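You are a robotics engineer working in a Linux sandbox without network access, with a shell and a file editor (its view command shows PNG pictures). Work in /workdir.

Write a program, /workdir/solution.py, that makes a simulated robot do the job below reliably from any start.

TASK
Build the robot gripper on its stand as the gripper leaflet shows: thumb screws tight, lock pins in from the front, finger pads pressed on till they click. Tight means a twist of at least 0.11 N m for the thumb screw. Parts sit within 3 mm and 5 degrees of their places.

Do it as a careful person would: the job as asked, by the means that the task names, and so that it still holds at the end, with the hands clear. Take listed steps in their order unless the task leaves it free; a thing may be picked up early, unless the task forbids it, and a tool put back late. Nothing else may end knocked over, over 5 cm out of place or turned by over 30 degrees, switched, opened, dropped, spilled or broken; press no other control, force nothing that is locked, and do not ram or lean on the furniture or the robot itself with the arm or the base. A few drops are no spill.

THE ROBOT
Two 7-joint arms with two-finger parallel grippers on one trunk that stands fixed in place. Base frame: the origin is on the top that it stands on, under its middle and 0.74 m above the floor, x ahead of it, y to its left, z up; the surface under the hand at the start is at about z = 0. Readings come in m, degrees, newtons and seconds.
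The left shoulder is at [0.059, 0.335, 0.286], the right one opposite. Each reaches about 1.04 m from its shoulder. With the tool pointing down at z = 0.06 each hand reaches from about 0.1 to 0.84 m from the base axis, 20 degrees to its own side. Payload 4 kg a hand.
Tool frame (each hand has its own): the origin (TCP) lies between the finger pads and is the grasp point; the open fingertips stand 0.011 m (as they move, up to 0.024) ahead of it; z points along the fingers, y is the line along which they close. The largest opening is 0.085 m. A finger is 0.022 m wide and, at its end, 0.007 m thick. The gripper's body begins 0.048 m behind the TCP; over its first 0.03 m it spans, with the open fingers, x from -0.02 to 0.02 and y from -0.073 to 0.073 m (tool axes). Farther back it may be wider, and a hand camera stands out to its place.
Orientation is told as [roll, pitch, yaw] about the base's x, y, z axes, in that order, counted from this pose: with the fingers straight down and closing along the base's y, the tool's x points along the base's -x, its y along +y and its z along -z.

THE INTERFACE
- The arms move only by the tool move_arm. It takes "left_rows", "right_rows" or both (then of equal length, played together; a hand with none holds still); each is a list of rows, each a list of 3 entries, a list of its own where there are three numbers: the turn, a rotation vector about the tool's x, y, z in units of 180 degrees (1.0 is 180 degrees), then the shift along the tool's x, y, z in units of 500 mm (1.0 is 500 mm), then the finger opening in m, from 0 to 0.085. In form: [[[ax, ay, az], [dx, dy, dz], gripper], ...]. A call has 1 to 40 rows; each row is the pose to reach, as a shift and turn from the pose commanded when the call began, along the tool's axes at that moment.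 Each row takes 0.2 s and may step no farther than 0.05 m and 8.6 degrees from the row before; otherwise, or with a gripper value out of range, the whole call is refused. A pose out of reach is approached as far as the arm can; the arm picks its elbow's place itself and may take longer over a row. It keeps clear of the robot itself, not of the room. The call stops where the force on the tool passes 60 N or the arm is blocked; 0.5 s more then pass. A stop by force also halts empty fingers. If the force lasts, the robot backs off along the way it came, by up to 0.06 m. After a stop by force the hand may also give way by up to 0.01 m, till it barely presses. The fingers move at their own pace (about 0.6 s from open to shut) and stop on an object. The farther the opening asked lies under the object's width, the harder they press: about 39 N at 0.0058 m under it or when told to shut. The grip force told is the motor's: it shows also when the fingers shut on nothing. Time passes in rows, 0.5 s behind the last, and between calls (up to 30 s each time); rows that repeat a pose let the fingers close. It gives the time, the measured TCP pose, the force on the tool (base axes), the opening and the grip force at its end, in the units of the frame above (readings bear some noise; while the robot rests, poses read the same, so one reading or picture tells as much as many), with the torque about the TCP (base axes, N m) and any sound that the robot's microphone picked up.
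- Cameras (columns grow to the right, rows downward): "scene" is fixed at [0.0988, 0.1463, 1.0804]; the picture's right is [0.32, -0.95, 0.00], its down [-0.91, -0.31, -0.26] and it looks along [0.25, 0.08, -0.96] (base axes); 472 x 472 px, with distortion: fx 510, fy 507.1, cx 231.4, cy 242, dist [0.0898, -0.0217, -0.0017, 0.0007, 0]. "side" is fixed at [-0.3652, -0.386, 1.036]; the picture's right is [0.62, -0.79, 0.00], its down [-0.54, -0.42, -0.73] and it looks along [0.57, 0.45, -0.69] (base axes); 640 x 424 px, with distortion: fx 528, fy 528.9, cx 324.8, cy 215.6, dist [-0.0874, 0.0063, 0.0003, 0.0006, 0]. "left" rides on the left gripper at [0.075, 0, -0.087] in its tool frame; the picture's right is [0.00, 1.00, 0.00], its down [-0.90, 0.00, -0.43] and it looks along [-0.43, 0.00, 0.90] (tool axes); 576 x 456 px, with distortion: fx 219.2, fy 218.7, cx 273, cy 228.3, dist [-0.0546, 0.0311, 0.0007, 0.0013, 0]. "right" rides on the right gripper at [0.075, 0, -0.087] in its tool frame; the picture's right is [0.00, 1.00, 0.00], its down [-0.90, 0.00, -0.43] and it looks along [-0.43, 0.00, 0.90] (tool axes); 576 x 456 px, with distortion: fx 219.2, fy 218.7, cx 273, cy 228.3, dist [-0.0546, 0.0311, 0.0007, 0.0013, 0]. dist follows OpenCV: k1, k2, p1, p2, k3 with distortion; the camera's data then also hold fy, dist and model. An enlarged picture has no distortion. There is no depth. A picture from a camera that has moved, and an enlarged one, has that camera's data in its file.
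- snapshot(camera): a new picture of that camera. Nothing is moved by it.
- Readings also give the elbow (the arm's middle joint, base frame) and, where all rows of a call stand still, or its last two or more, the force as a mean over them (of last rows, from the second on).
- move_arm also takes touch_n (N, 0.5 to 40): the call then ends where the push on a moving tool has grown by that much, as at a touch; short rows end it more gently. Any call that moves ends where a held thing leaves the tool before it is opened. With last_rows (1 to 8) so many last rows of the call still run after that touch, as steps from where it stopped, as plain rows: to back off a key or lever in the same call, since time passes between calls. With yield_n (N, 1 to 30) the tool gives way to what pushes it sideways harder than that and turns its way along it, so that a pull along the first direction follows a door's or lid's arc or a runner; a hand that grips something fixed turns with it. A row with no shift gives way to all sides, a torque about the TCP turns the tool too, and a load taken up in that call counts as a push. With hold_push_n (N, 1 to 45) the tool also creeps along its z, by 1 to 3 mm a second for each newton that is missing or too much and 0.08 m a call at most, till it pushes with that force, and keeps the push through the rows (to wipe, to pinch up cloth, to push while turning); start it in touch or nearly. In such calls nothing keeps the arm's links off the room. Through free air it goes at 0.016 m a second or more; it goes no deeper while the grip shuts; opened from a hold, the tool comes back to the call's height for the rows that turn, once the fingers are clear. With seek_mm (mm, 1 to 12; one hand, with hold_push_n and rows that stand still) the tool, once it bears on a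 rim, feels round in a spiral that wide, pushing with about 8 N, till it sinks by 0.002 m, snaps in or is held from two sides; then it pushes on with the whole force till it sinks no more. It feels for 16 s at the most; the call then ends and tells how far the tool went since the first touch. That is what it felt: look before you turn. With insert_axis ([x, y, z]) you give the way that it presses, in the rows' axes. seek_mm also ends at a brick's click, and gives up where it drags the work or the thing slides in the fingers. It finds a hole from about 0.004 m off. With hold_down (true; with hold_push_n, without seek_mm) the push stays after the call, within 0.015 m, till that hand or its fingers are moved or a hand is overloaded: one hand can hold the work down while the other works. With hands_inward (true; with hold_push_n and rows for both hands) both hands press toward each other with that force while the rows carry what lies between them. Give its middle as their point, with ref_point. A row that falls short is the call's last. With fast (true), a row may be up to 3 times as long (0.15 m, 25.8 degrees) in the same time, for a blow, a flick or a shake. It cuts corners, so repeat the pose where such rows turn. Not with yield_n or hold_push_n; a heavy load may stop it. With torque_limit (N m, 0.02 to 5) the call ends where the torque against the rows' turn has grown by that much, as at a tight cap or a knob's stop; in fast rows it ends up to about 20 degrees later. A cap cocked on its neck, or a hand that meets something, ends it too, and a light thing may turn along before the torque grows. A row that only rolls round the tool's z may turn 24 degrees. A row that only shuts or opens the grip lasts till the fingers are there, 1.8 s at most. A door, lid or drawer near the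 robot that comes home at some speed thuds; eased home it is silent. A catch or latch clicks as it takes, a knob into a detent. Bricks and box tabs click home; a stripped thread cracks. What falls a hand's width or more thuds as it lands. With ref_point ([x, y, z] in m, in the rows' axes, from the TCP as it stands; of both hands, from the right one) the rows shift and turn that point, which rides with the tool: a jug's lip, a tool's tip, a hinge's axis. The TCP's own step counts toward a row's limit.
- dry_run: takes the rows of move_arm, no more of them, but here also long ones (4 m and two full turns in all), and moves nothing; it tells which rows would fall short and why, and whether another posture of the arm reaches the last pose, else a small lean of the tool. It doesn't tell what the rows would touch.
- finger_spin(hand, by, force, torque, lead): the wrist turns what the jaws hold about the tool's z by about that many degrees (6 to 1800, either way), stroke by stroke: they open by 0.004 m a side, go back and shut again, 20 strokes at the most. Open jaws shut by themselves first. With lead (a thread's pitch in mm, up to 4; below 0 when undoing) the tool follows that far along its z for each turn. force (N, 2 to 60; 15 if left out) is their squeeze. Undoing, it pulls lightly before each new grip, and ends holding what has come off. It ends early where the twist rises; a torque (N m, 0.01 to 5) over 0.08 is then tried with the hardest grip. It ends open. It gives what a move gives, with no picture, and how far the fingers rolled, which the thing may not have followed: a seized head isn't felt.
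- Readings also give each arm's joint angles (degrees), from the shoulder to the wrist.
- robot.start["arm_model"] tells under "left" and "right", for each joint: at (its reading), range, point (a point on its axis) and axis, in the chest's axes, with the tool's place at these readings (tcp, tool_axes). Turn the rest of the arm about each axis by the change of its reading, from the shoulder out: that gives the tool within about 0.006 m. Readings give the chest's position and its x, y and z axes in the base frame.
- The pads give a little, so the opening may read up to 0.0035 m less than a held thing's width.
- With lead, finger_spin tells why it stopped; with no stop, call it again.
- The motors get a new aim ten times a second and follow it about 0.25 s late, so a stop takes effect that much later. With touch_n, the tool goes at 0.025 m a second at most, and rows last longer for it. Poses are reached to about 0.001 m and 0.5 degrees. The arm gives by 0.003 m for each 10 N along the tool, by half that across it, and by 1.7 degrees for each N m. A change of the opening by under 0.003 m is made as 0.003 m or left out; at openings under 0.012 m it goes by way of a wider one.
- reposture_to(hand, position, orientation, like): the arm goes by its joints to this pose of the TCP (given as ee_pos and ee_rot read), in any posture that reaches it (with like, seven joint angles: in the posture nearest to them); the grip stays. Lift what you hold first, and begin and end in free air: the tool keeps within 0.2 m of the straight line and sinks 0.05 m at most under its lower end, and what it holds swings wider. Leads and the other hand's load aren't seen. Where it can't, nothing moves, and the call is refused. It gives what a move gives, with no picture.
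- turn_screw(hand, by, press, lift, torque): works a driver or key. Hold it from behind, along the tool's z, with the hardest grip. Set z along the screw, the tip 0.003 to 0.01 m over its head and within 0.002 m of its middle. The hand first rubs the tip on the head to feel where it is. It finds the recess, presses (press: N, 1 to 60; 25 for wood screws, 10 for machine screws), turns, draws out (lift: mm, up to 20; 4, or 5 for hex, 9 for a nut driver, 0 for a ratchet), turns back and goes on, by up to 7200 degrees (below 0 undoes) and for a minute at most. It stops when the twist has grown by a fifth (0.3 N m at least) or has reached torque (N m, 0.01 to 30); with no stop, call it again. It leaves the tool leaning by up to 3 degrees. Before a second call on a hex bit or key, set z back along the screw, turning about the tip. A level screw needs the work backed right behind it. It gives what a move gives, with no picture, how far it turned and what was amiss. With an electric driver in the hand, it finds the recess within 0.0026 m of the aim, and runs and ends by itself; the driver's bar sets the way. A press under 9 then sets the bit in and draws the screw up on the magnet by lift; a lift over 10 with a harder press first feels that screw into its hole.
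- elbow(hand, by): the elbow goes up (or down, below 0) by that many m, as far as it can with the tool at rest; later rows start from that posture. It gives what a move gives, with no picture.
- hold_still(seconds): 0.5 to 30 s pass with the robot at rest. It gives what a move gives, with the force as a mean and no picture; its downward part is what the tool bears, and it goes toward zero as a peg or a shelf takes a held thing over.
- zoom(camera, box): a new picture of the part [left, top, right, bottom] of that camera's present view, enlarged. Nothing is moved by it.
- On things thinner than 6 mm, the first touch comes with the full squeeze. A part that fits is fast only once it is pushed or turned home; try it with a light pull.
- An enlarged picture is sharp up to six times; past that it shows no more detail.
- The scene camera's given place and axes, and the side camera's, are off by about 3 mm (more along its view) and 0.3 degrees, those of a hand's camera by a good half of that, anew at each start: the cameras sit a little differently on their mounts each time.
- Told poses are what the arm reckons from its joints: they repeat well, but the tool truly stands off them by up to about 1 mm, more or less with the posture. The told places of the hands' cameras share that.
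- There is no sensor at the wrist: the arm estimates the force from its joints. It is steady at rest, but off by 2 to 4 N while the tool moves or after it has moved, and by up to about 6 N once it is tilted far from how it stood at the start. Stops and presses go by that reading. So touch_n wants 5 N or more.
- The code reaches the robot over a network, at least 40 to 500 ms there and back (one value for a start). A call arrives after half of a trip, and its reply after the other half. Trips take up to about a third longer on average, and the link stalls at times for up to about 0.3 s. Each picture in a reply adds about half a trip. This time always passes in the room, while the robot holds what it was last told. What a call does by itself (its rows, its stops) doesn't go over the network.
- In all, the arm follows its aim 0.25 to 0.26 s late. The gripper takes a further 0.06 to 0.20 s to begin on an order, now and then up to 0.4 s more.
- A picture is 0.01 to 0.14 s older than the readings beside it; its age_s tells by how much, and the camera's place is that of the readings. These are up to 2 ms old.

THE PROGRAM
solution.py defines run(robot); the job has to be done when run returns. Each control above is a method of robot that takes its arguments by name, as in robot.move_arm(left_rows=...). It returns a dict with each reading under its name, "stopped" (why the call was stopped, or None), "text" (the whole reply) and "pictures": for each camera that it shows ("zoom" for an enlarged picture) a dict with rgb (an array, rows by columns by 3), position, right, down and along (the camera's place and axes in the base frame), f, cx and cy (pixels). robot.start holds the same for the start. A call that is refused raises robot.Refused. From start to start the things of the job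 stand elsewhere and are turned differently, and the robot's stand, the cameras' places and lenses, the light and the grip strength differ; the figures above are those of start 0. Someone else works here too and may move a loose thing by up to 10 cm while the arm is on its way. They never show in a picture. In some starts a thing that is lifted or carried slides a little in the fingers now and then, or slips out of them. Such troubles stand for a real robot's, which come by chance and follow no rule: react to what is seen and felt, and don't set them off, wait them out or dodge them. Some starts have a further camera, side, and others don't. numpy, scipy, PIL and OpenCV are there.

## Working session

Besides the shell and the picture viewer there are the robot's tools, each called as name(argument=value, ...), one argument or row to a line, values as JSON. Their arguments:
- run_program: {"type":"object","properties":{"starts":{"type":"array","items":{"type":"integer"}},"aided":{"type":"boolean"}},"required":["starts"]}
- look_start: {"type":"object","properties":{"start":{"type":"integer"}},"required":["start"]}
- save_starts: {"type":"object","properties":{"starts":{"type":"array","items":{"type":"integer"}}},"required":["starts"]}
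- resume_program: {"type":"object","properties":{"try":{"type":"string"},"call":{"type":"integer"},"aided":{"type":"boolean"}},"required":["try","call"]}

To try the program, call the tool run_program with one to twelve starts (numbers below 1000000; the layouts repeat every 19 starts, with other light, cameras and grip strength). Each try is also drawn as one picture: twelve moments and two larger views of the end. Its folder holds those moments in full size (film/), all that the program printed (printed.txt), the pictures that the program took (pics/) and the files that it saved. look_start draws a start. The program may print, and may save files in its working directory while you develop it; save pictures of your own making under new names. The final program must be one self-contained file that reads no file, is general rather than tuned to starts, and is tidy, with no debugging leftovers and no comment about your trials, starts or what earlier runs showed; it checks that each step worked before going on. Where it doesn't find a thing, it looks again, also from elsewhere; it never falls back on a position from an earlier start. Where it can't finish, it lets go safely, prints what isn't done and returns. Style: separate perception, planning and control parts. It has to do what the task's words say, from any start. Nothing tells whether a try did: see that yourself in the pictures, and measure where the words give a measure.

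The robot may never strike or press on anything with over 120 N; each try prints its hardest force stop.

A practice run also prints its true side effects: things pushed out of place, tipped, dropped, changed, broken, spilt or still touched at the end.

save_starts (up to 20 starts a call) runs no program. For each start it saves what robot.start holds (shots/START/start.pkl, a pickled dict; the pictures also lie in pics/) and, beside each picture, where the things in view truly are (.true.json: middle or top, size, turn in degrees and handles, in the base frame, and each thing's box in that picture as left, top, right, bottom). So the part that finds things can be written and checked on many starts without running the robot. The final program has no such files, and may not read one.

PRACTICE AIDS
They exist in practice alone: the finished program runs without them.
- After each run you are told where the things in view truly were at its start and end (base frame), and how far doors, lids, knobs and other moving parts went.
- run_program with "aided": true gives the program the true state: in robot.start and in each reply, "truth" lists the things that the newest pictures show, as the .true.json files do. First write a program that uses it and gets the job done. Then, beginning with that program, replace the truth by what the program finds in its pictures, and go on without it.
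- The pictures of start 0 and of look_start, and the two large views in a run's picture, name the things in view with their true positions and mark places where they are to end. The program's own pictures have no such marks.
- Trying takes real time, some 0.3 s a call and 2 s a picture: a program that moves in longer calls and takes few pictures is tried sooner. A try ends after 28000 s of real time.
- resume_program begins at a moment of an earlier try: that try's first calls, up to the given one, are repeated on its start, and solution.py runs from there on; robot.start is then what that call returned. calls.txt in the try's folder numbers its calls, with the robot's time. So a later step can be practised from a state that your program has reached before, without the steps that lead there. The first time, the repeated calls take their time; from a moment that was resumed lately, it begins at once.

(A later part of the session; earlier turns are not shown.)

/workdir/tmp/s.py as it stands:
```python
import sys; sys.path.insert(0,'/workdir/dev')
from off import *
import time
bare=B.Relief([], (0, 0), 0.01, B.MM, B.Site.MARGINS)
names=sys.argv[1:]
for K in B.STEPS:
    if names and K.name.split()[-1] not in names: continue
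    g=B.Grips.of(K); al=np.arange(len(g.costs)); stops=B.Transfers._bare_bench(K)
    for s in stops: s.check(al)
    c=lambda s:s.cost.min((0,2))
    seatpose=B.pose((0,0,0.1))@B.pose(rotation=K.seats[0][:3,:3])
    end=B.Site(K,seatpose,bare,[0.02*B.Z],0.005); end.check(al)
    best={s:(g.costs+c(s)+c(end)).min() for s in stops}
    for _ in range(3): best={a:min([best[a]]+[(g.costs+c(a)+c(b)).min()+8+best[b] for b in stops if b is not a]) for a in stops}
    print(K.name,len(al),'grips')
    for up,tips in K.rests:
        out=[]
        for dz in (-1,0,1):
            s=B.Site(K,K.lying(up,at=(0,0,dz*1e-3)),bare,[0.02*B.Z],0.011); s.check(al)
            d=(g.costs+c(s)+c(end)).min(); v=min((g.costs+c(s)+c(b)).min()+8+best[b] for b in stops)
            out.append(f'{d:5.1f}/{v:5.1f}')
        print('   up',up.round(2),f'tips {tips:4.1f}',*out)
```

```bash
cd /workdir; cat dev/m50_job.py dev/m42_handle.py
```

```text
from m42_handle import *
# ---8<---
# ============================================================================
# The job
# ============================================================================


class Job:
    """The leaflet's steps, one part after the other."""

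    ATTEMPTS = 9

    def __init__(self, robot):
        self.shop = Workshop(robot)
        self.scene = self.shop.scene
        self.transfers = Transfers(self.shop.motions, self.scene)
        self.handling, self.astray = None, []

    def prepare(self):
        self.shop.find_stand()
        self.shop.take_stock()

    def next_part(self, kind, seat):
        for yaw in (180, 90):
            if not self.scene.loose(kind):
                self.shop.take_stock(yaw)
        if not self.scene.loose(kind):
            raise Unfinished(f"no {kind.name} is found")
        return min(self.scene.loose(kind), key=lambda part: np.linalg.norm(part.middle - seat.pose[:3, 3]))

    def deliver(self, visit=None, stop=None):
        """Leaves the held part in a seat or holder, planning anew if it slides; failing that, on the bench.

        Gives the seat or holder that it is in.
        """
        handling, part, hand = self.handling, self.handling.part, self.handling.arm.hand
        for _ in range(3 if stop else 0):
            if not handling.suits(visit):
                visit = handling.seen and self.transfers.seat_site(part, stop, handling.grip).best_visit([hand], False)
            if not visit:
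                break
            handling.carry(visit)
            views = handling.put_in(stop) if handling.suits(visit) else None
            if views:
                if not stop.push and not self.scene.remeasure(part, views):
                    raise Lost(part, "didn't stay in its holder")
                return stop
        if stop:
            raise Trouble(f"the {part.kind.name} doesn't go in")
        for _ in range(2):
            if not (visit and handling.suits(visit)):
                visit = self.transfers.set_aside(part, hand, handling.grip, visit)
            handling.carry(visit)
            if handling.suits(visit) or not handling.seen:
                break
        handling.lay_down()
        return None

    def move_on(self, part, seat, shunned):
        """Takes a part one leg on its way; true if that leg ends in its seat."""
        taking, leaving, stop = self.transfers.plan(part, seat, self.shop.in_use, shunned)
        self.handling = Handling(self.shop, part, taking)
        self.handling.take()
        return self.deliver(leaving, stop) is seat

    def let_go(self):
        """Puts down what a hand still holds, and lifts the hands clear."""
        handling = self.handling
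        if handling and handling.aloft:
            handling.check_width()
            handling.arm.rise()
            self.deliver()
        elif handling and handling.held is not None:
            handling.release()
        self.handling = None
        self.shop.lift_hands()

    def recover(self):
        """Clears up after trouble: empties the hands and looks for the parts that have gone astray."""
        self.let_go()
        while self.astray:
            self.shop.find_again(self.astray.pop())

    def standing_out(self, part, number):
        """How far a part stands out of its seat, by a look from two sides; a rack in the wrong tooth counts so too."""
        misfit = self.scene.misfit(part, number, self.shop.look_at_assembly())
        note("misfit", misfit)
        if misfit is None:
            raise Lost(part, "isn't seen in its seat")
        if part.kind is PINION:
            self.scene.slide_jaws(self.scene.closed + np.radians(heading(misfit[:3, 0])) * PITCH_RADIUS)
        if part.kind is RACK and number == 0:
            self.scene.slide_jaws(self.scene.closed + misfit[0, 3])
        elif part.kind is RACK and abs(misfit[0, 3]) > 0.0032:
            return abs(misfit[0, 3])
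        return misfit[2, 3] + part.kind.shape.radius * np.radians(max(0.0, angle(misfit[:3, 2], Z) - 2))

    def secure(self, part, number, tolerance):
        """Checks a part that has been put in, and tightens it if it is a screw; true if it is home."""
        proud = self.standing_out(part, number)
        if part.kind is SCREW and proud < SCREW.falls + 0.0025:
            if not tighten(self.shop, self.scene.seat(SCREW, number)):
                return False
            proud = self.standing_out(part, number)
        home = proud < tolerance or (part.clicked and proud < 0.003)
        if home:
            part.number, part.pose = number, self.scene.home(part.kind, number)
        return home

    def persist(self, step, attempts):
        """Tries a step till it tells that it is done, clearing up after each trouble; false if it never does.

        The step gets the number of the attempt and the tool's poses at which something went wrong.
        """
        shunned = []
        for attempt in range(attempts):
            try:
                self.recover()
                if step(attempt, shunned):
                    return True
            except Lost as lost:
                print(f"Looking again: {lost}.")
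                self.astray += [lost.part] * (lost.part.number is None)
            except Trouble as trouble:
                print(f"Trying again: {trouble}.")
                shunned += [self.handling.visit.tool] if self.handling else []
        return False

    def fit_part(self, kind, number):
        def step(attempt, shunned):
            seat = self.scene.seat(kind, number)
            part, tolerance = self.next_part(kind, seat), 0.0018 if attempt < 4 else 0.0025
            return ((seat.holds(part) and self.secure(part, number, tolerance))
                    or (self.move_on(part, seat, shunned) and self.secure(part, number, tolerance)))

        if not self.persist(step, self.ATTEMPTS):
            raise Unfinished(f"the {kind.name} couldn't be fitted")

    def centre_jaws(self, tolerance):
        """Slides the jaws back to their places, if they have left them."""
        def step(attempt, shunned):
            note("closed", self.scene.closed)
            if abs(self.scene.closed) < tolerance:
                return True
            handles = [self.scene.fitted(PAD, n) or self.scene.fitted(FINGER, n) or self.scene.fitted(RACK, n)
                       for n in (attempt % 2, 1 - attempt % 2)]
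            for part in filter(None, handles):
                slide = self.scene.closed + np.sign(self.scene.closed) * BACKLASH / 2
                visit = self.transfers.nudge(part, -slide * part.pose[:3, 0])
                if visit:
                    self.handling = Handling(self.shop, part, visit)
                    self.handling.nudge()
                    self.scene.slide_jaws(0.0)
                    self.shop.look_at_assembly()
                    return False
            return True

        self.persist(step, 4)

    def undone(self):
        """The (kind, number) pairs of the seats that are still empty, in the leaflet's order."""
        return [(kind, number) for kind in STEPS for number in range(len(kind.seats))
                if not self.scene.fitted(kind, number)]

    def inspect(self):
        """Looks the gripper over; a part that has come out of its seat counts as loose again."""
        def step(*_):
            views = self.shop.look_at_assembly()
            for part in self.scene.parts:
                if part.kind in (PIN, PAD, SENSOR, CAMERA):
                    misfit = self.scene.misfit(part, part.number, views)
                    part.number = None if misfit is None or misfit[2, 3] > 0.003 else part.number
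            return True

        self.persist(step, 3)

    def build(self):
        for _ in range(2):
            for kind, number in self.undone():
                self.fit_part(kind, number)
                if kind is not PINION:
                    self.centre_jaws(0.002)
            self.centre_jaws(0.0007)
            self.inspect()
            if not self.undone():
                return

    def withdraw(self):
        """Lets go of everything and takes both hands well clear."""
        def step(*_):
            for arm in self.shop.arms.values():
                self.shop.park(arm)
            return True

        self.astray = []
        self.persist(step, 4)

    def work(self):
        try:
            self.prepare()
            self.build()
        except (Trouble, Unfinished) as reason:
            print(f"Giving up: {reason}.")
        self.withdraw()
        names = [kind.name for kind, _ in self.undone()]
        print(f"Not done: {', '.join(names)}." if names else "The gripper is built.")


def run(robot):
    Job(robot).work()
from m41_hands import *
# ---8<---
class Handling:
    """One part's trip in one hand: taking it, carrying it, and laying it down or putting it in.

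    held is the part's pose in the tool's frame for as long as the fingers have it, and hold a picture of that;
    seen tells whether the last picture bore it out, aloft whether the part touches nothing else.
    """

    def __init__(self, shop, part, visit):
        self.shop, self.scene, self.part, self.kind = shop, shop.scene, part, part.kind
        self.arm, self.visit, self.held, self.width = shop.arms[visit.hand], visit, None, None
        self.hold, self.seen, self.aloft = None, True, False

    @property
    def grip(self):
        return Grips([(inverse(self.held), self.visit.width, 0)])

    @property
    def load(self):
        return place(self.held, self.kind.shape.skin[::10, :3])

    def _view_past(self, shape, T):
        return self.arm.view_of(shape, T, held=[(self.kind.shape, self.held)])

    def _picture(self):
        T = self.arm.pose @ self.held
        return Hold(self.kind.shape, self.held, self.arm.view_of(self.kind.shape, T, 0.006), self.arm.pose,
                    self.scene.near(T[:3, 3], self.kind.shape.radius + 0.12, [self.part]))

    def _approach(self):
        """Brings the open fingers round the part, measuring it on the way."""
        arm, part, visit = self.arm, self.part, self.visit
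        self.shop.bring(visit.hand, visit.empty_path()[1], visit.posture)
        arm.set_opening(visit.opening)
        likeness, planned, views = inverse(part.pose) @ visit.part_pose, part.pose, []

        def look():
            views.append(arm.view_of(self.kind.shape, part.pose, 0.008))
            if not self.scene.remeasure(part, views):
                raise Lost(part, "isn't where it was")
            visit.part_pose = part.pose @ likeness

        if arm.has_in_sight(part.middle):
            look()
        arm.move(visit.empty_path()[0])
        look()
        distance, degrees = apart(planned, part.pose)
        if distance > 0.006 or degrees > 12:
            raise Trouble(f"the {self.kind.name} lies otherwise than planned for")
        arm.move(visit.tool @ pose((0, 0, -0.03)))
        arm.move(visit.tool, step=0.004, touch_n=8)
        look()
        arm.move(visit.tool)

    def _close(self, opening=0.0):
        self.arm.set_opening(opening)
        self.width = self.arm.width
        if not -0.004 < self.width - self.visit.width < 0.002:
            self.held = None
            raise Lost(self.part, "isn't between the fingers as planned")
        if self.held is None:
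            self.held = centred(inverse(self.arm.pose) @ self.visit.part_pose, self.visit.grip, self.visit.width)
            self.hold = self._picture()

    def _draw_out(self):
        """Draws a pin out of its block in a light grip, watching that it doesn't bind and drag the loose board."""
        arm, start, way = self.arm, self.visit.tool, self.visit.way[0]
        mouth = self.scene.holder_of(self.part).pose[:3, 3]
        self._close(self.visit.width - 1.2 * MM)
        arm.try_move(shifted(start, way / 2), step=0.003)
        if self.scene.board_drag(mouth, arm.view(Arm.WHOLE), way / 2) > 0.008:
            arm.try_move(start, step=0.003, touch_n=8)
            self.check_width()
            raise Trouble(f"the {self.kind.name} binds in its holder")
        if not any(arm.try_move(shifted(start, way), step=0.003) for _ in range(3)):
            raise Trouble(f"the {self.kind.name} doesn't come out of its holder")
        self._close()

    def take(self):
        self._approach()
        if self.kind is PIN and self.scene.holder_of(self.part):
            self._draw_out()
        else:
            self._close()
            if not self.arm.try_move(*[shifted(self.visit.tool, offset) for offset in self.visit.way],
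                                     step=0.006, touch_n=25):
                self.check_width()
                self.arm.try_move(self.visit.tool, step=0.003, touch_n=10)
                raise Trouble(f"the {self.kind.name} doesn't come free")
        self.aloft = True
        self.check_hold(refine=True)
        self.arm.rise()

    def nudge(self):
        """Grips a fitted part, slides it along the visit's way and lets go."""
        arm, visit = self.arm, self.visit
        self.shop.bring(visit.hand, visit.empty_path()[1], visit.posture)
        arm.set_opening(visit.opening)
        arm.move(visit.empty_path()[0])
        seen = arm.view_of(SEAT_FRAME, self.part.pose)
        visit.part_pose = seen.camera @ inverse(self.scene.anchored(seen).camera) @ visit.part_pose
        arm.move(visit.tool @ pose((0, 0, -0.03)))
        arm.move(visit.tool, step=0.004, touch_n=8)
        arm.set_opening(0)
        arm.try_move(shifted(arm.aim, visit.way[0]), step=0.001, touch_n=15)
        self._back_off()

    def check_width(self):
        self.part.pose = self.arm.pose @ self.held
        if self.arm.width < min(self.width - 0.004, 0.004) or "left the tool" in str(self.arm.reading["stopped"]):
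            self.held, self.aloft = None, False
            raise Lost(self.part, "has slipped out of the fingers")

    def check_hold(self, refine=False):
        """Makes sure that the part is still in the fingers, and measures it anew if it has slid."""
        self.check_width()
        hold = self._picture()
        unmoved = hold.matches(self.hold)
        self.seen = unmoved or hold.follow(self.hold)
        if unmoved and refine:
            hold.refine()
        if self.seen and (refine or not unmoved):
            self.hold, self.held, self.part.pose = hold, hold.held, hold.pose

    def suits(self, visit):
        """Whether the part sits in the fingers as a visit was planned for."""
        distance, degrees = apart(inverse(self.held), visit.grip)
        return self.seen and distance < 2 * MM and degrees < 4

    def carry(self, visit):
        self.visit = visit
        self.shop.motions.furnish(self.scene, [self.part])
        self.shop.bring(visit.hand, visit.loaded_path()[-1], visit.posture, self.load)
        self.check_hold()

    def tool_for(self, T, height=0.0):
        """The pose of the tool that brings the part to a pose, or to some height along that pose's z."""
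        return T @ pose((0, 0, height)) @ inverse(self.held)

    def _back_off(self):
        """Opens the fingers and draws them back and up; gives pictures of the part as it is left."""
        self.arm.set_opening(self.visit.opening)
        views = [self.arm.view_of(self.kind.shape, self.part.pose)]
        back = self.arm.aim @ pose((0, 0, -Visit.BACK))
        self.arm.leave(self.arm.aim @ pose((0, 0, -0.02)), step=0.01)
        self.arm.leave(back)
        views.append(self.arm.view_of(self.kind.shape, self.part.pose, 0.008))
        self.arm.rise()
        return views

    def release(self):
        self.part.pose, self.held, self.aloft = self.arm.pose @ self.held, None, False
        return self._back_off()

    def lay_down(self):
        """Sets the carried part down on the bench, feeling for it."""
        low = shifted(self.visit.tool, -0.002 * Z)
        self.arm.move(shifted(low, (0.02 + self.kind.shape.radius) * Z))
        self.check_hold()
        if self.arm.try_move(shifted(low, 0.008 * Z), step=0.003, touch_n=8):
            self.arm.try_move(low, step=0.0012, touch_n=5)
        self.aloft = False
        self.check_width()
        if not self.scene.remeasure(self.part, self.release(), 4 * MM):
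            raise Lost(self.part, "didn't stay where it was laid")

    def _short_of(self, goal):
        """How far the part still is from a pose, along the way in."""
        return float(((self.arm.pose @ self.held)[:3, 3] - goal[:3, 3]) @ goal[:3, 2])

    def _back_out(self, goal, height):
        self.arm.leave(shifted(self.arm.aim, goal[:3, 2] * (height - self._short_of(goal))), step=0.003)

    def _offer(self, goal, *heights):
        """Moves the lined-up part from one height over a pose to the next, till it meets a light force."""
        if len(heights) > 1:
            self.arm.try_move(self.tool_for(goal, heights[0]))
        self.arm.try_move(self.tool_for(goal, heights[-1]), step=0.0015, touch_n=6)
        note("touch", self._short_of(goal), inverse(goal) @ self.arm.pose @ self.held)

    def _probe(self, goal, offsets):
        """Finds the mouth of a seat by straight touches side by side, and takes the part on in.

        A look tells a part that has gone in from one that has given way in the fingers.
        """
        mouth = self.kind.travel
        for aside in (shifted(goal, offset) for offset in offsets):
            self._offer(aside, mouth + 0.002, mouth - 0.0065)
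            entered = self._short_of(goal) < mouth - 0.0035
            if not entered:
                self._back_out(goal, mouth + 0.002)
            self.check_hold()
            if not self.suits(self.visit):
                break
            if entered:
                self._offer(aside, -0.001)
                return True
        return False

    def _ease_in(self, goal):
        """Lets a pin that binds halfway straighten itself in its hole, and pushes it on."""
        self.check_width()
        self.arm.set_opening(self.visit.opening)
        self.arm.set_opening(0)
        self.arm.press(-goal[:3, 2], 2 * self.kind.push)
        note("eased", self._short_of(goal))

    def _insert(self, goal, push):
        """Puts the lined-up part in; true if it went all the way."""
        kind, arm, snaps = self.kind, self.arm, self.arm.snaps
        if kind is PIN:
            ring = [turn(goal[:3, 2], degrees) @ Z * 1.7 * MM for degrees in (180, 60, 300, 0, 120, 240)]
            entered = self._probe(goal, [0 * Z, *ring])
        elif kind is COVER:
            entered = self._probe(goal, np.outer([0, -1.4, 1.4, -2.8, 2.8], goal[:3, 1] * MM))
        else:
            self._offer(goal, kind.travel + 0.002, -0.001)
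            entered = True
        if entered and kind is not PIN:
            if self._short_of(goal) > kind.falls + kind.snaps + 0.003:
                arm.seek(-goal[:3, 2], 8)
                note("seek", self._short_of(goal), inverse(goal) @ arm.pose @ self.held)
            entered = self._short_of(goal) < kind.snaps + 0.003
        if entered and push > 8 and arm.snaps == snaps:
            arm.press(-goal[:3, 2], push)
            note("push", self._short_of(goal), inverse(goal) @ arm.pose @ self.held)
        if kind is PIN and 0.002 < self._short_of(goal) < kind.travel - 0.009:
            self._ease_in(goal)
        self.part.clicked = arm.snaps > snaps
        self.check_width()
        note("end", self._short_of(goal), inverse(goal) @ arm.pose @ self.held)
        return self.part.clicked or (entered and self._short_of(goal) < kind.falls + 0.003)

    def _views_from_beside(self, seat):
        """Pictures of a seat that the held part hides, from a step to either side."""
        over, views = self.arm.aim @ pose((0, 0, -0.015)), []
        for aside in (over @ pose((0, y, 0)) for y in (0.075, -0.075)):
            if self.shop.motions.allows(self.arm.hand, self.arm.posture, aside, self.arm.width, self.load):
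                self.arm.move(over, aside)
                views.append(self._view_past(seat.shape, seat.base))
        self.arm.move(over)
        return views

    def put_in(self, seat):
        """Puts the carried part into a seat or holder, measuring both just before it.

        Gives pictures of the part as it is left; None if it is back up in the air instead.
        """
        likeness = inverse(seat.pose) @ self.visit.part_pose @ pose((0, 0, -self.kind.falls))
        clear, hidden = self.kind.travel + 0.006, self.kind is COVER
        if hidden:
            self.arm.move(self.tool_for(seat.pose @ likeness, clear + 0.005))
        views = self._views_from_beside(seat) if hidden else [self._view_past(SEAT_FRAME, seat.pose)]
        self.scene.measure_seat(seat, views, [self.part])
        self.arm.move(self.tool_for(seat.pose @ likeness, clear))
        self.check_hold()
        if self.suits(self.visit):
            if not hidden:
                self.scene.measure_seat(seat, [*views, self._view_past(SEAT_FRAME, seat.pose)], [self.part])
            self.aloft = False
            if self._insert(seat.pose @ likeness, seat.push):
                return self.release()
            self._back_out(seat.pose @ likeness, clear)
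            self.aloft = True
        self.arm.rise()
        self.check_hold()
        return None


def tighten(shop, seat):
    """Turns a screw that stands in its hole till it is tight, holding it high to keep off the rack's post."""
    grip = pose((0, 0, 0.0295 + fingertip(0.02)), TOOL_DOWN)
    tools = [seat.pose @ pose(rotation=turn(Z, yaw)) @ grip for yaw in range(0, 360, 30)]
    shop.motions.furnish(shop.scene)
    hand, tool, posture = shop.motions.reach(shop.postures, tools)
    arm, offset = shop.bring(hand, cruising(tool), posture), inverse(seat.pose) @ tool
    arm.set_opening(0.03)
    views = [arm.view_of(SEAT_FRAME, seat.pose)]
    arm.move(shifted(tool, 0.04 * Z))
    shop.scene.measure_seat(seat, views + [arm.view_of(SEAT_FRAME, seat.pose)])
    tight = False
    for _ in range(6):
        arm.move(pose((seat.pose @ offset)[:3, 3], arm.aim[:3, :3]), step=0.005, touch_n=10)
        tight = "rose to the torque" in arm.spin(720, lead=0.7, torque=0.18)
        if tight:
            break
    arm.rise()
    return tight


def centred(held, grip, width):
    """A part's pose in the tool's frame once the pads have closed on it and squared it up."""
    pivot = np.array([0, 0, fingertip(width) - 0.006])
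    spin = Rotation.align_vectors([Y], [held[:3, :3] @ grip[:3, 1]])[0].as_matrix()
    T = pose(pivot + spin @ (held[:3, 3] - pivot), spin @ held[:3, :3])
    return shifted(T, -Y * (T @ grip)[1, 3])
```

```bash
cd /workdir; time python tmp/s.py
```

```text
pinion 1036 grips
   up [-0. -0.  1.] tips 56.9   0.7/ 10.5   0.7/ 10.5   0.7/ 10.5
   up [-0. -0. -1.] tips 22.2   inf/ 37.3   inf/ 37.3   inf/ 37.3
   up [ 0.97  0.26 -0.  ] tips  9.7  12.1/ 22.5  11.6/ 22.1  11.1/ 22.1
   up [ 0.86  0.23 -0.46] tips  9.1  16.2/ 32.7  15.5/ 32.6  15.0/ 32.1
   up [ 1. -0.  0.] tips  2.3   9.8/ 20.6   9.4/ 20.6   9.0/ 20.6
rack 1932 grips
   up [0. 0. 1.] tips 52.4   0.1/  9.3   0.1/  9.3   0.1/  9.3
   up [-0.    0.87 -0.49] tips 23.3  12.9/ 24.4  12.9/ 24.4  12.7/ 24.4
   up [-0.39 -0.   -0.92] tips  7.9   inf/  inf   inf/  inf   inf/  inf
   up [-0.  1. -0.] tips  6.2   6.8/ 16.1   6.8/ 16.1   6.8/ 16.1
   up [-0.35 -0.94  0.  ] tips  5.8  10.3/ 19.5   9.3/ 18.5   8.8/ 18.0
   up [1. 0. 0.] tips  3.7   9.4/ 18.6   8.8/ 18.0   8.3/ 17.5
cover 2478 grips
   up [0. 0. 1.] tips 85.0   inf/  inf   inf/  inf   7.6/  inf
   up [ 0.  0. -1.] tips 84.9   inf/  inf   inf/  inf   inf/  inf
   up [-0.  1. -0.] tips  5.0   inf/  inf   inf/  inf   inf/  inf
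thumb screw 990 grips
   up [ 0. -0.  1.] tips  6.6   0.3/ 17.6   0.3/ 17.6   0.3/ 17.6
   up [-0.  0. -1.] tips 40.9   inf/  inf   inf/  inf   inf/  inf
   up [0.99 0.13 0.  ] tips  7.5  10.8/ 26.5   9.8/ 26.5   9.2/ 26.2
   up [0.95 0.13 0.29] tips  7.2   6.7/ 24.0   6.5/ 23.8   6.0/ 23.3
finger 6292 grips
   up [-0. -0.  1.] tips 12.4   0.0/ 12.9   0.0/ 12.9   0.0/ 12.9
   up [-0.97 -0.    0.23] tips 41.5   5.8/ 15.6   5.6/ 15.6   5.5/ 15.6
   up [ 0.89  0.   -0.45] tips 38.8  11.8/ 21.8  11.7/ 21.8  11.7/ 21.8
   up [-0.   -0.99 -0.13] tips 22.7  10.8/ 23.7  10.8/ 23.7  10.5/ 23.4
   up [-0.    0.99 -0.13] tips 22.5  11.6/ 24.3  11.1/ 23.9  11.1/ 23.9
lock pin 1002 grips
   up [ 0. -0.  1.] tips  2.7   6.5/ 35.1   6.5/ 35.1   6.5/ 35.1
   up [ 0.  0. -1.] tips 21.3   9.1/ 21.3   8.6/ 21.2   8.6/ 20.7
   up [0.99 0.13 0.  ] tips  7.5   7.2/ 29.2   4.0/ 26.0   3.0/ 25.0
   up [ 0.39  0.05 -0.92] tips  2.1   5.9/ 23.1   5.2/ 22.7   4.7/ 22.6
finger pad 3570 grips
   up [0. 0. 1.] tips 32.1   0.3/ 10.3   0.2/ 10.2   0.2/ 10.2
   up [1. 0. 0.] tips 54.5   8.9/ 19.5   8.4/ 19.5   8.4/ 19.2
   up [ 0.  0. -1.] tips 35.5   inf/ 26.3   inf/ 25.8   inf/ 25.5
   up [-0.  1. -0.] tips 35.1   7.7/ 17.5   7.5/ 17.4   7.2/ 17.4
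sensor 2822 grips
   up [0. 0. 1.] tips 12.9   0.0/ 12.7   0.0/ 12.7   0.0/ 12.7
   up [-0.  1. -0.] tips 50.2  10.9/ 23.2   9.9/ 22.2   9.4/ 21.7
   up [1. 0. 0.] tips 39.8   9.3/ 21.0   8.8/ 21.0   8.8/ 20.6
   up [ 0. -0. -1.] tips  7.8   inf/ 28.4   inf/ 28.4   inf/ 28.1
wrist camera 7702 grips
   up [ 0. -1.  0.] tips 43.1   7.9/ 17.5   7.5/ 17.2   7.2/ 17.2
   up [-0.  1. -0.] tips 40.1   7.8/ 17.4   7.4/ 17.1   7.2/ 17.1
   up [-1.  0. -0.] tips 22.2   7.4/ 17.5   7.4/ 17.5   7.4/ 17.5
   up [1. 0. 0.] tips 21.8   7.3/ 17.7   7.3/ 17.7   7.3/ 17.7
   up [ 0.  0. -1.] tips 20.9   inf/ 25.9   inf/ 25.9   inf/ 25.5
   up [-0.78 -0.    0.63] tips 15.3   3.3/ 16.3   3.3/ 16.3   3.3/ 16.3
   up [ 0.78 -0.    0.63] tips 14.7   3.3/ 16.5   3.3/ 16.5   3.3/ 16.5
real	3m15.814s
user	3m15.670s
sys	0m0.113s
```

```bash
cd /workdir; cat dev/m33_grasp.py
```

```text
from m32_motion import *
# ---8<---
class Grips:
    """All the ways to hold a kind of part: the tool's poses in the part's frame, widths and costs."""

    SHORTS = np.array([-5, -3, -1.5, 1, 3.5, 6, 9, 13]) * MM
    ASIDES = np.array([0, 3, -3, 6, -6, 10, -10, 15, -15]) * MM

    def __init__(self, rows):
        self.tools, self.widths, self.costs = (np.array(column) for column in zip(*rows))

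    @classmethod
    @functools.cache
    def of(cls, kind):
        return cls([row for pinch in kind.pinches for row in cls._round(kind, *pinch)])

    @classmethod
    def _round(cls, kind, box, axis, cost):
        corners = block(*box) * MM
        low, high, closing = corners.min(0), corners.max(0), np.eye(3)[axis]
        middle, width = (low + high) / 2, (high - low)[axis]
        face = (np.random.default_rng(0).random((600, 3)) - 0.5) * (high - low) * (1 - closing)
        for lean in (7, *(range(0, 181, 15) if kind.turns % 2 == 0 else (-7, *range(0, 360, 15)))):
            forward = turn(closing, lean) @ (X if axis == 2 else -Z)
            R = np.c_[np.cross(closing, forward), closing, forward]
            across, ahead, skin = face @ R[:, 0], face @ forward, (kind.shape.skin[:, :3] - middle) @ R
            for tip, aside in itertools.product(ahead.max() - cls.SHORTS, cls.ASIDES):
                touched = (np.abs(across - aside) < 10.5 * MM) & (ahead < tip - 0.5 * MM) & (ahead > tip - 28 * MM)
                if touched.mean() < 0.15:
                    continue
                span, bite = np.hypot(np.ptp(across[touched]), np.ptp(ahead[touched])), tip - ahead[touched].mean()
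                off_centre = np.hypot(across[touched].mean() - aside, min(0, bite - 6 * MM))
                offset = np.array([aside, 0, tip - fingertip(width)])
                if span > 6 * MM and bite > 2.5 * MM and cls._has_room(skin - offset, width):
                    total = (cost + 0.25 * max(0.0, 13 - span / MM) + 0.15 * off_centre / MM
                             + 0.8 * (1 - touched.mean()) + 0.2 * max(0.0, 12 - (tip - ahead.min()) / MM))
                    yield from ((pose(middle + R @ offset, R @ turn(Z, flip)), width, total) for flip in (0, 180))

    @staticmethod
    def _has_room(skin, width):
        """Whether all of the part that lies behind the fingertips fits between the pads, links and palm."""
        tip = fingertip(width)
        within = skin[(skin[:, 2] < tip) & (np.abs(skin[:, 0]) < np.where(skin[:, 2] < tip - 0.036, 0.022, 0.012))]
        room = np.interp(within[:, 2], [-0.0775, tip - 0.0445, tip - 0.036], [0.004, width / 2 - MM, width / 2 + 0.6 * MM])
        return np.all((np.abs(within[:, 1]) < room) & (within[:, 2] > -0.046))

    def alike(self, n):
        """Which grips are turned as a given one is."""
        return np.abs(self.tools[:, :3, :3] - self.tools[n, :3, :3]).max((1, 2)) < 1e-6


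class Visit:
    """A hand's call at a part's place: it comes empty and leaves with the part, or the other way round.

    way holds the offsets by which the part leaves that place.
    """

    BACK = 0.06

    def __init__(self, hand, part_pose, grip, width, opening, way):
        self.hand, self.part_pose, self.grip, self.width = hand, part_pose, grip, width
        self.opening, self.way, self.posture = opening, way, None

    @property
    def tool(self):
        return self.part_pose @ self.grip

    def empty_path(self):
        back = self.tool @ pose((0, 0, -self.BACK))
        return [back, cruising(back)]

    def loaded_path(self):
        out = [shifted(self.tool, offset) for offset in self.way]
        return [*out, cruising(out[-1])]

    def path(self, taking):
        poses = [*self.empty_path()[::-1], self.tool, *self.loaded_path()]
        return poses if taking else poses[::-1]


class Site:
    """What it costs to take or leave a part at a pose: by hand, grip and likeness of the pose.

    The costs are low guesses at first, and made true for those grips that come into question.
    """

    STEEPEST = 62
    MARGINS = (0, 1, 2, 3, 5, 8, 12)

    def __init__(self, kind, T, relief, way, spare, motions=None, seat=None, grips=None):
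        self.grips, self.relief, self.motions, self.seat = grips or Grips.of(kind), relief, motions, seat
        self.poses, self.way, self.spare = T @ kind.likenesses, np.array(way), spare
        upward = np.einsum("lj,gjk->glk", self.poses[:, 2, :3], self.grips.tools[:, :3, :3])
        tilt, sight = (np.degrees(np.arccos(np.clip(upward @ v, -1, 1))) for v in (-Z, unit(NOMINAL_MOUNT[:3, 3])))
        cost = np.where(tilt < self.STEEPEST, (tilt / 36) ** 2 + tilt / 45 + np.maximum(0, sight - 55) / 15, np.inf)
        self.cost, self.checked = np.array([cost, cost]), np.isinf(cost).all(1)

    def shun(self, tool):
        """Raises the cost of the grips that are close to a pose of the tool."""
        self.cost += 3 * (np.abs(self.poses @ self.grips.tools[:, None] - tool)[..., :3, :].max((2, 3)) < 0.2)

    def check(self, chosen):
        """Adds what crowding and the arm's posture cost to some grips; false if they all had it."""
        new = np.setdiff1d(chosen, np.flatnonzero(self.checked))
        self.checked[new] = True
        for width in np.unique(self.grips.widths[new]):
            same = new[self.grips.widths[new] == width]
            rows, likenesses = np.nonzero(np.isfinite(self.cost[:, same]).any(0))
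            tools = self.poses[likenesses] @ self.grips.tools[same[rows]]
            self.cost[:, same[rows], likenesses] += self._crowding(tools, width)
            if self.motions:
                self.cost[:, same[rows], likenesses] += [self.motions.strain(hand, tools) for hand in HANDS]
        return len(new) > 0

    def _crowding(self, tools, width):
        wide, gap = width + self.spare, np.full(len(tools), 0.005)
        checks = ([(wide, True, 0, 0), (wide, False, 0, 0), (width, False, 0, 0)]
                  + [(wide, False, back, 0) for back in (0.012, 0.03, Visit.BACK)]
                  + [(width, False, 0, offset * share) for offset in self.way for share in (0.5, 1)])
        for opening, coarse, back, offset in checks:
            points, margins = hand_points(round(opening / MM), coarse)
            for batch in np.array_split(np.flatnonzero(gap >= 0), len(tools) // 50 + 1):
                gaps = self.relief.gap(carried(tools[batch], points - back * Z) + offset) - margins
                gap[batch] = np.minimum(gap[batch], gaps.min(1, initial=1) + 1e-6)
        return np.where(gap < 0, np.inf, np.interp(gap / MM, (0, 1, 2, 3, 5), (5, 1.8, 0.8, 0.3, 0)))

    def visit(self, h, n, taking):
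        """The cheapest visit with a hand and grip, if the arm can follow it; if not, it is struck off."""
        likeness, width = np.argmin(self.cost[h, n]), self.grips.widths[n]
        visit = Visit(HANDS[h], self.poses[likeness], self.grips.tools[n], width, width + self.spare, self.way)
        route = self.motions.route(visit.hand, visit.path(taking)) if np.isfinite(self.cost[h, n, likeness]) else None
        if route is None:
            self.cost[h, self.grips.alike(n), likeness] = np.inf
            return None
        visit.posture = route[0]
        return visit

    def best_visit(self, hands, taking):
        """The cheapest visit of all with one of some hands (None: there is none)."""
        allowed = np.where(np.isin(HANDS, hands), 0, np.inf)[:, None]
        while True:
            leg = Leg(self, self, self.grips.costs + self.cost.min(2) + allowed)
            if np.isinf(leg.cost):
                return None
            visit = None if leg.check() else self.visit(leg.h, leg.n, taking)
            if visit:
                return visit


class Leg:
    """A part's move in one grip from one site to the next, with the cheapest hand and grip for it."""

    def __init__(self, start, end, costs):
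        self.start, self.end, self.costs = start, end, costs
        self.h, self.n = np.unravel_index(np.argmin(costs), costs.shape)
        self.cost = costs[self.h, self.n]

    def check(self):
        """Has the cheapest grips checked at both sites; false if the very cheapest already was."""
        chosen = np.argsort(self.costs.min(0))[:6 + 100 // len(self.start.poses)]
        unchecked = [site for site in (self.start, self.end) if not site.checked[self.n]]
        return any([site.check(chosen) for site in unchecked])


class Transfers:
    """Plans how a part gets to its seat: straight there, or by way of the bench to be gripped anew."""

    TAKING, LEAVING, DETOUR, HAND_CHANGE = 0.011, 0.005, 8.0, 0.4

    def __init__(self, motions, scene):
        self.motions, self.scene = motions, scene

    def _relief(self, point, part):
        return Relief(self.scene.near(point, 0.25, [part]), point, 0.22, MM, Site.MARGINS)

    def way_out(self, part, seat):
        """How a part gets free: along its axis out of a holder or its seat, else upward, else sideways first."""
        kind, others = part.kind, self.scene.near(part.middle, part.kind.shape.radius + 0.05, [part])
        for holder in (*self.scene.holders(kind), seat):
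            if holder.holds(part):
                return [holder.pose[:3, 2] * (kind.travel + 0.006)]
        skin = place(part.pose, kind.shape.skin[:, :3])

        def touches(way):
            steps = np.vstack([np.linspace(a, b, 13)[1:] for a, b in itertools.pairwise([0 * Z, *way, way[-1] + 0.06 * Z])])
            points = skin + steps[:, None]
            return sum(shape.filled(place(inverse(T), points), -0.7 * MM).sum() for shape, T in others)

        upward = [0.02 * Z]
        if not touches(upward):
            return upward
        sideways = [[0.003 * Z, 0.003 * Z + turn(Z, yaw) @ X * length]
                    for length in (0.012, 0.03) for yaw in range(0, 360, 30)]
        return min([upward, *sideways], key=touches)

    def free_spots(self, count, hand):
        """Bare places on the bench for a hand, roomy ones near the stand first."""
        middle, half = self.scene.area
        spots = np.mgrid[-1:1:40j, -1:1:56j].reshape(2, -1).T * (half - 0.07) + middle
        room = np.max([r * (self.motions.relief.gap(np.c_[spots, np.full(len(spots), r + MM)]) >= r - 1e-6)
                       for r in (0.045, 0.06, 0.07, 0.085)], 0)
        near_arm = np.linalg.norm(spots - self.motions.arms[hand].shoulder[:2], axis=1)
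        cost = np.linalg.norm(spots - middle, axis=1) - 8 * room + 3 * np.abs(np.clip(near_arm, 0.36, 0.55) - near_arm)
        cost[room == 0] = np.inf
        for _ in range(count):
            best = np.argmin(cost)
            if np.isfinite(cost[best]):
                yield np.r_[spots[best], 0]
            cost[np.linalg.norm(spots - spots[best], axis=1) < 0.1] = np.inf

    @staticmethod
    @functools.cache
    def _bare_bench(kind):
        """A site on an empty bench for each steady way to lie."""
        bare, sites = Relief([], (0, 0), 0.01, MM, Site.MARGINS), []
        for up, tips in kind.steady_rests:
            sites.append(Site(kind, kind.lying(up), bare, [0.02 * Z], Transfers.TAKING))
            sites[-1].cost += 30 / tips
        return sites

    def _cheapest_legs(self, start, stops, end):
        """The cheapest chain of legs from one site to another by way of any of the stops."""
        costs = {site: site.cost.min(2) for site in (start, *stops, end)}
        legs = {(a, b): Leg(a, b, start.grips.costs + costs[a] + costs[b])
                for a in (start, *stops) for b in (*stops, end) if a is not b}
        chains = {a: [legs[a, end]] for a in (start, *stops)}
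        for _ in range(3):
            chains = {a: min([chain, *[[legs[a, b], *chains[b]] for b in stops if b is not a]],
                             key=lambda chain: sum(leg.cost + self.DETOUR for leg in chain))
                      for a, chain in chains.items()}
        return chains[start]

    def _set_down(self, part, leg, onward):
        """A visit that ends a leg on the bench such that the next leg can begin there."""
        for spot in self.free_spots(6, HANDS[leg.h]):
            relief, options = self._relief(spot, part), []
            for yaw in range(0, 360, 30):
                T = pose(spot, turn(Z, yaw)) @ leg.end.poses[0]
                site = Site(part.kind, T, relief, [0.02 * Z], self.TAKING, self.motions)
                site.check([leg.n, onward.n])
                options += [(site.cost[leg.h, leg.n].min() + site.cost[h, onward.n].min()
                             + self.HAND_CHANGE * (h != leg.h), site, h)
                            for h in ([onward.h] if onward.end.seat else [0, 1])]
            for cost, site, h in sorted(options, key=lambda option: option[0])[:4]:
                leaving = site.visit(leg.h, leg.n, False) if np.isfinite(cost) else None
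                if leaving and site.visit(h, onward.n, True):
                    return leaving
        return None

    def seat_site(self, part, seat, grips=None):
        kind, goal = part.kind, seat.pose
        return Site(kind, goal @ pose((0, 0, kind.falls)), self._relief(goal[:3, 3], part),
                    [goal[:3, 2] * (kind.travel + 0.006)], self.LEAVING if seat.push else self.TAKING,
                    self.motions, seat, grips)

    def set_aside(self, part, hand, grip, planned=None):
        """A visit that leaves a part on the bench in the grip that it is in: as planned, or else as best it can."""
        kind = part.kind
        hanging = np.linalg.solve(grip.tools[0, :3, :3].T, -Z)
        stances = [(up, 0) for up, _ in kind.steady_rests] + [(hanging, height) for height in (0, 0.005, 0.012)]
        choices = [[kind.lying(up, yaw, spot + height * Z) for yaw in (0, 180, 90, -90)]
                   for (up, height), spot in itertools.product(stances, self.free_spots(3, hand))]
        for poses in ([[planned.part_pose]] if planned else []) + choices:
            relief = self._relief(poses[0][:3, 3], part)
            for T in poses:
                visit = Site(kind, T, relief, [0.02 * Z], self.TAKING, self.motions, grips=grip).best_visit([hand], False)
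                if visit:
                    return visit
        raise Trouble(f"no place found to lay the {kind.name} down")

    def nudge(self, part, offset):
        """A visit that grips a fitted part to slide it by an offset (None: there is no room)."""
        self.motions.furnish(self.scene)
        return Site(part.kind, part.pose, self._relief(part.middle, part), [offset], 0.008,
                    self.motions).best_visit(HANDS, True)

    def _stops(self, part):
        """Where a part can be left to be gripped anew: in an empty upright holder, or on the bench."""
        empty = [holder for holder in self.scene.holders(part.kind) if holder.pose[2, 2] > 0.9 and all(
            np.linalg.norm(other.middle - holder.pose[:3, 3]) > 0.5 * other.kind.shape.radius + 0.02
            for other in self.scene.parts)]
        return [self.seat_site(part, holder) for holder in empty] + self._bare_bench(part.kind)

    def plan(self, part, seat, hand_in_use, shunned=()):
        """The next leg of a part's way to its seat: a visit to take it and one to leave it.

        Also gives the seat or holder that it is left in (None: on the bench).
        shunned are poses of the tool at which something went wrong before.
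        """
        kind, grips = part.kind, Grips.of(part.kind)
        self.motions.furnish(self.scene)
        start = Site(kind, part.pose, self._relief(part.middle, part), self.way_out(part, seat),
                     self.TAKING, self.motions)
        start.cost[HANDS.index(other_hand(hand_in_use))] += self.HAND_CHANGE
        end, stops = self.seat_site(part, seat), self._stops(part)
        for site, tool in itertools.product((start, end), shunned):
            site.shun(tool)
        for _ in range(600):
            legs = self._cheapest_legs(start, stops, end)
            first = legs[0]
            if any(np.isinf(leg.cost) for leg in legs):
                break
            if any([leg.check() for leg in legs]):
                continue
            visits = [site.visit(leg.h, leg.n, site is leg.start)
                      for leg in legs for site in (leg.start, leg.end) if site.motions]
            if not all(visits):
                continue
            leaving = visits[1] if first.end.seat else self._set_down(part, first, legs[1])
            if leaving:
                return visits[0], leaving, first.end.seat
            start.cost[first.h, grips.alike(first.n)] = np.inf
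        raise Lost(part, "can't be gripped as it seems to lie")
```

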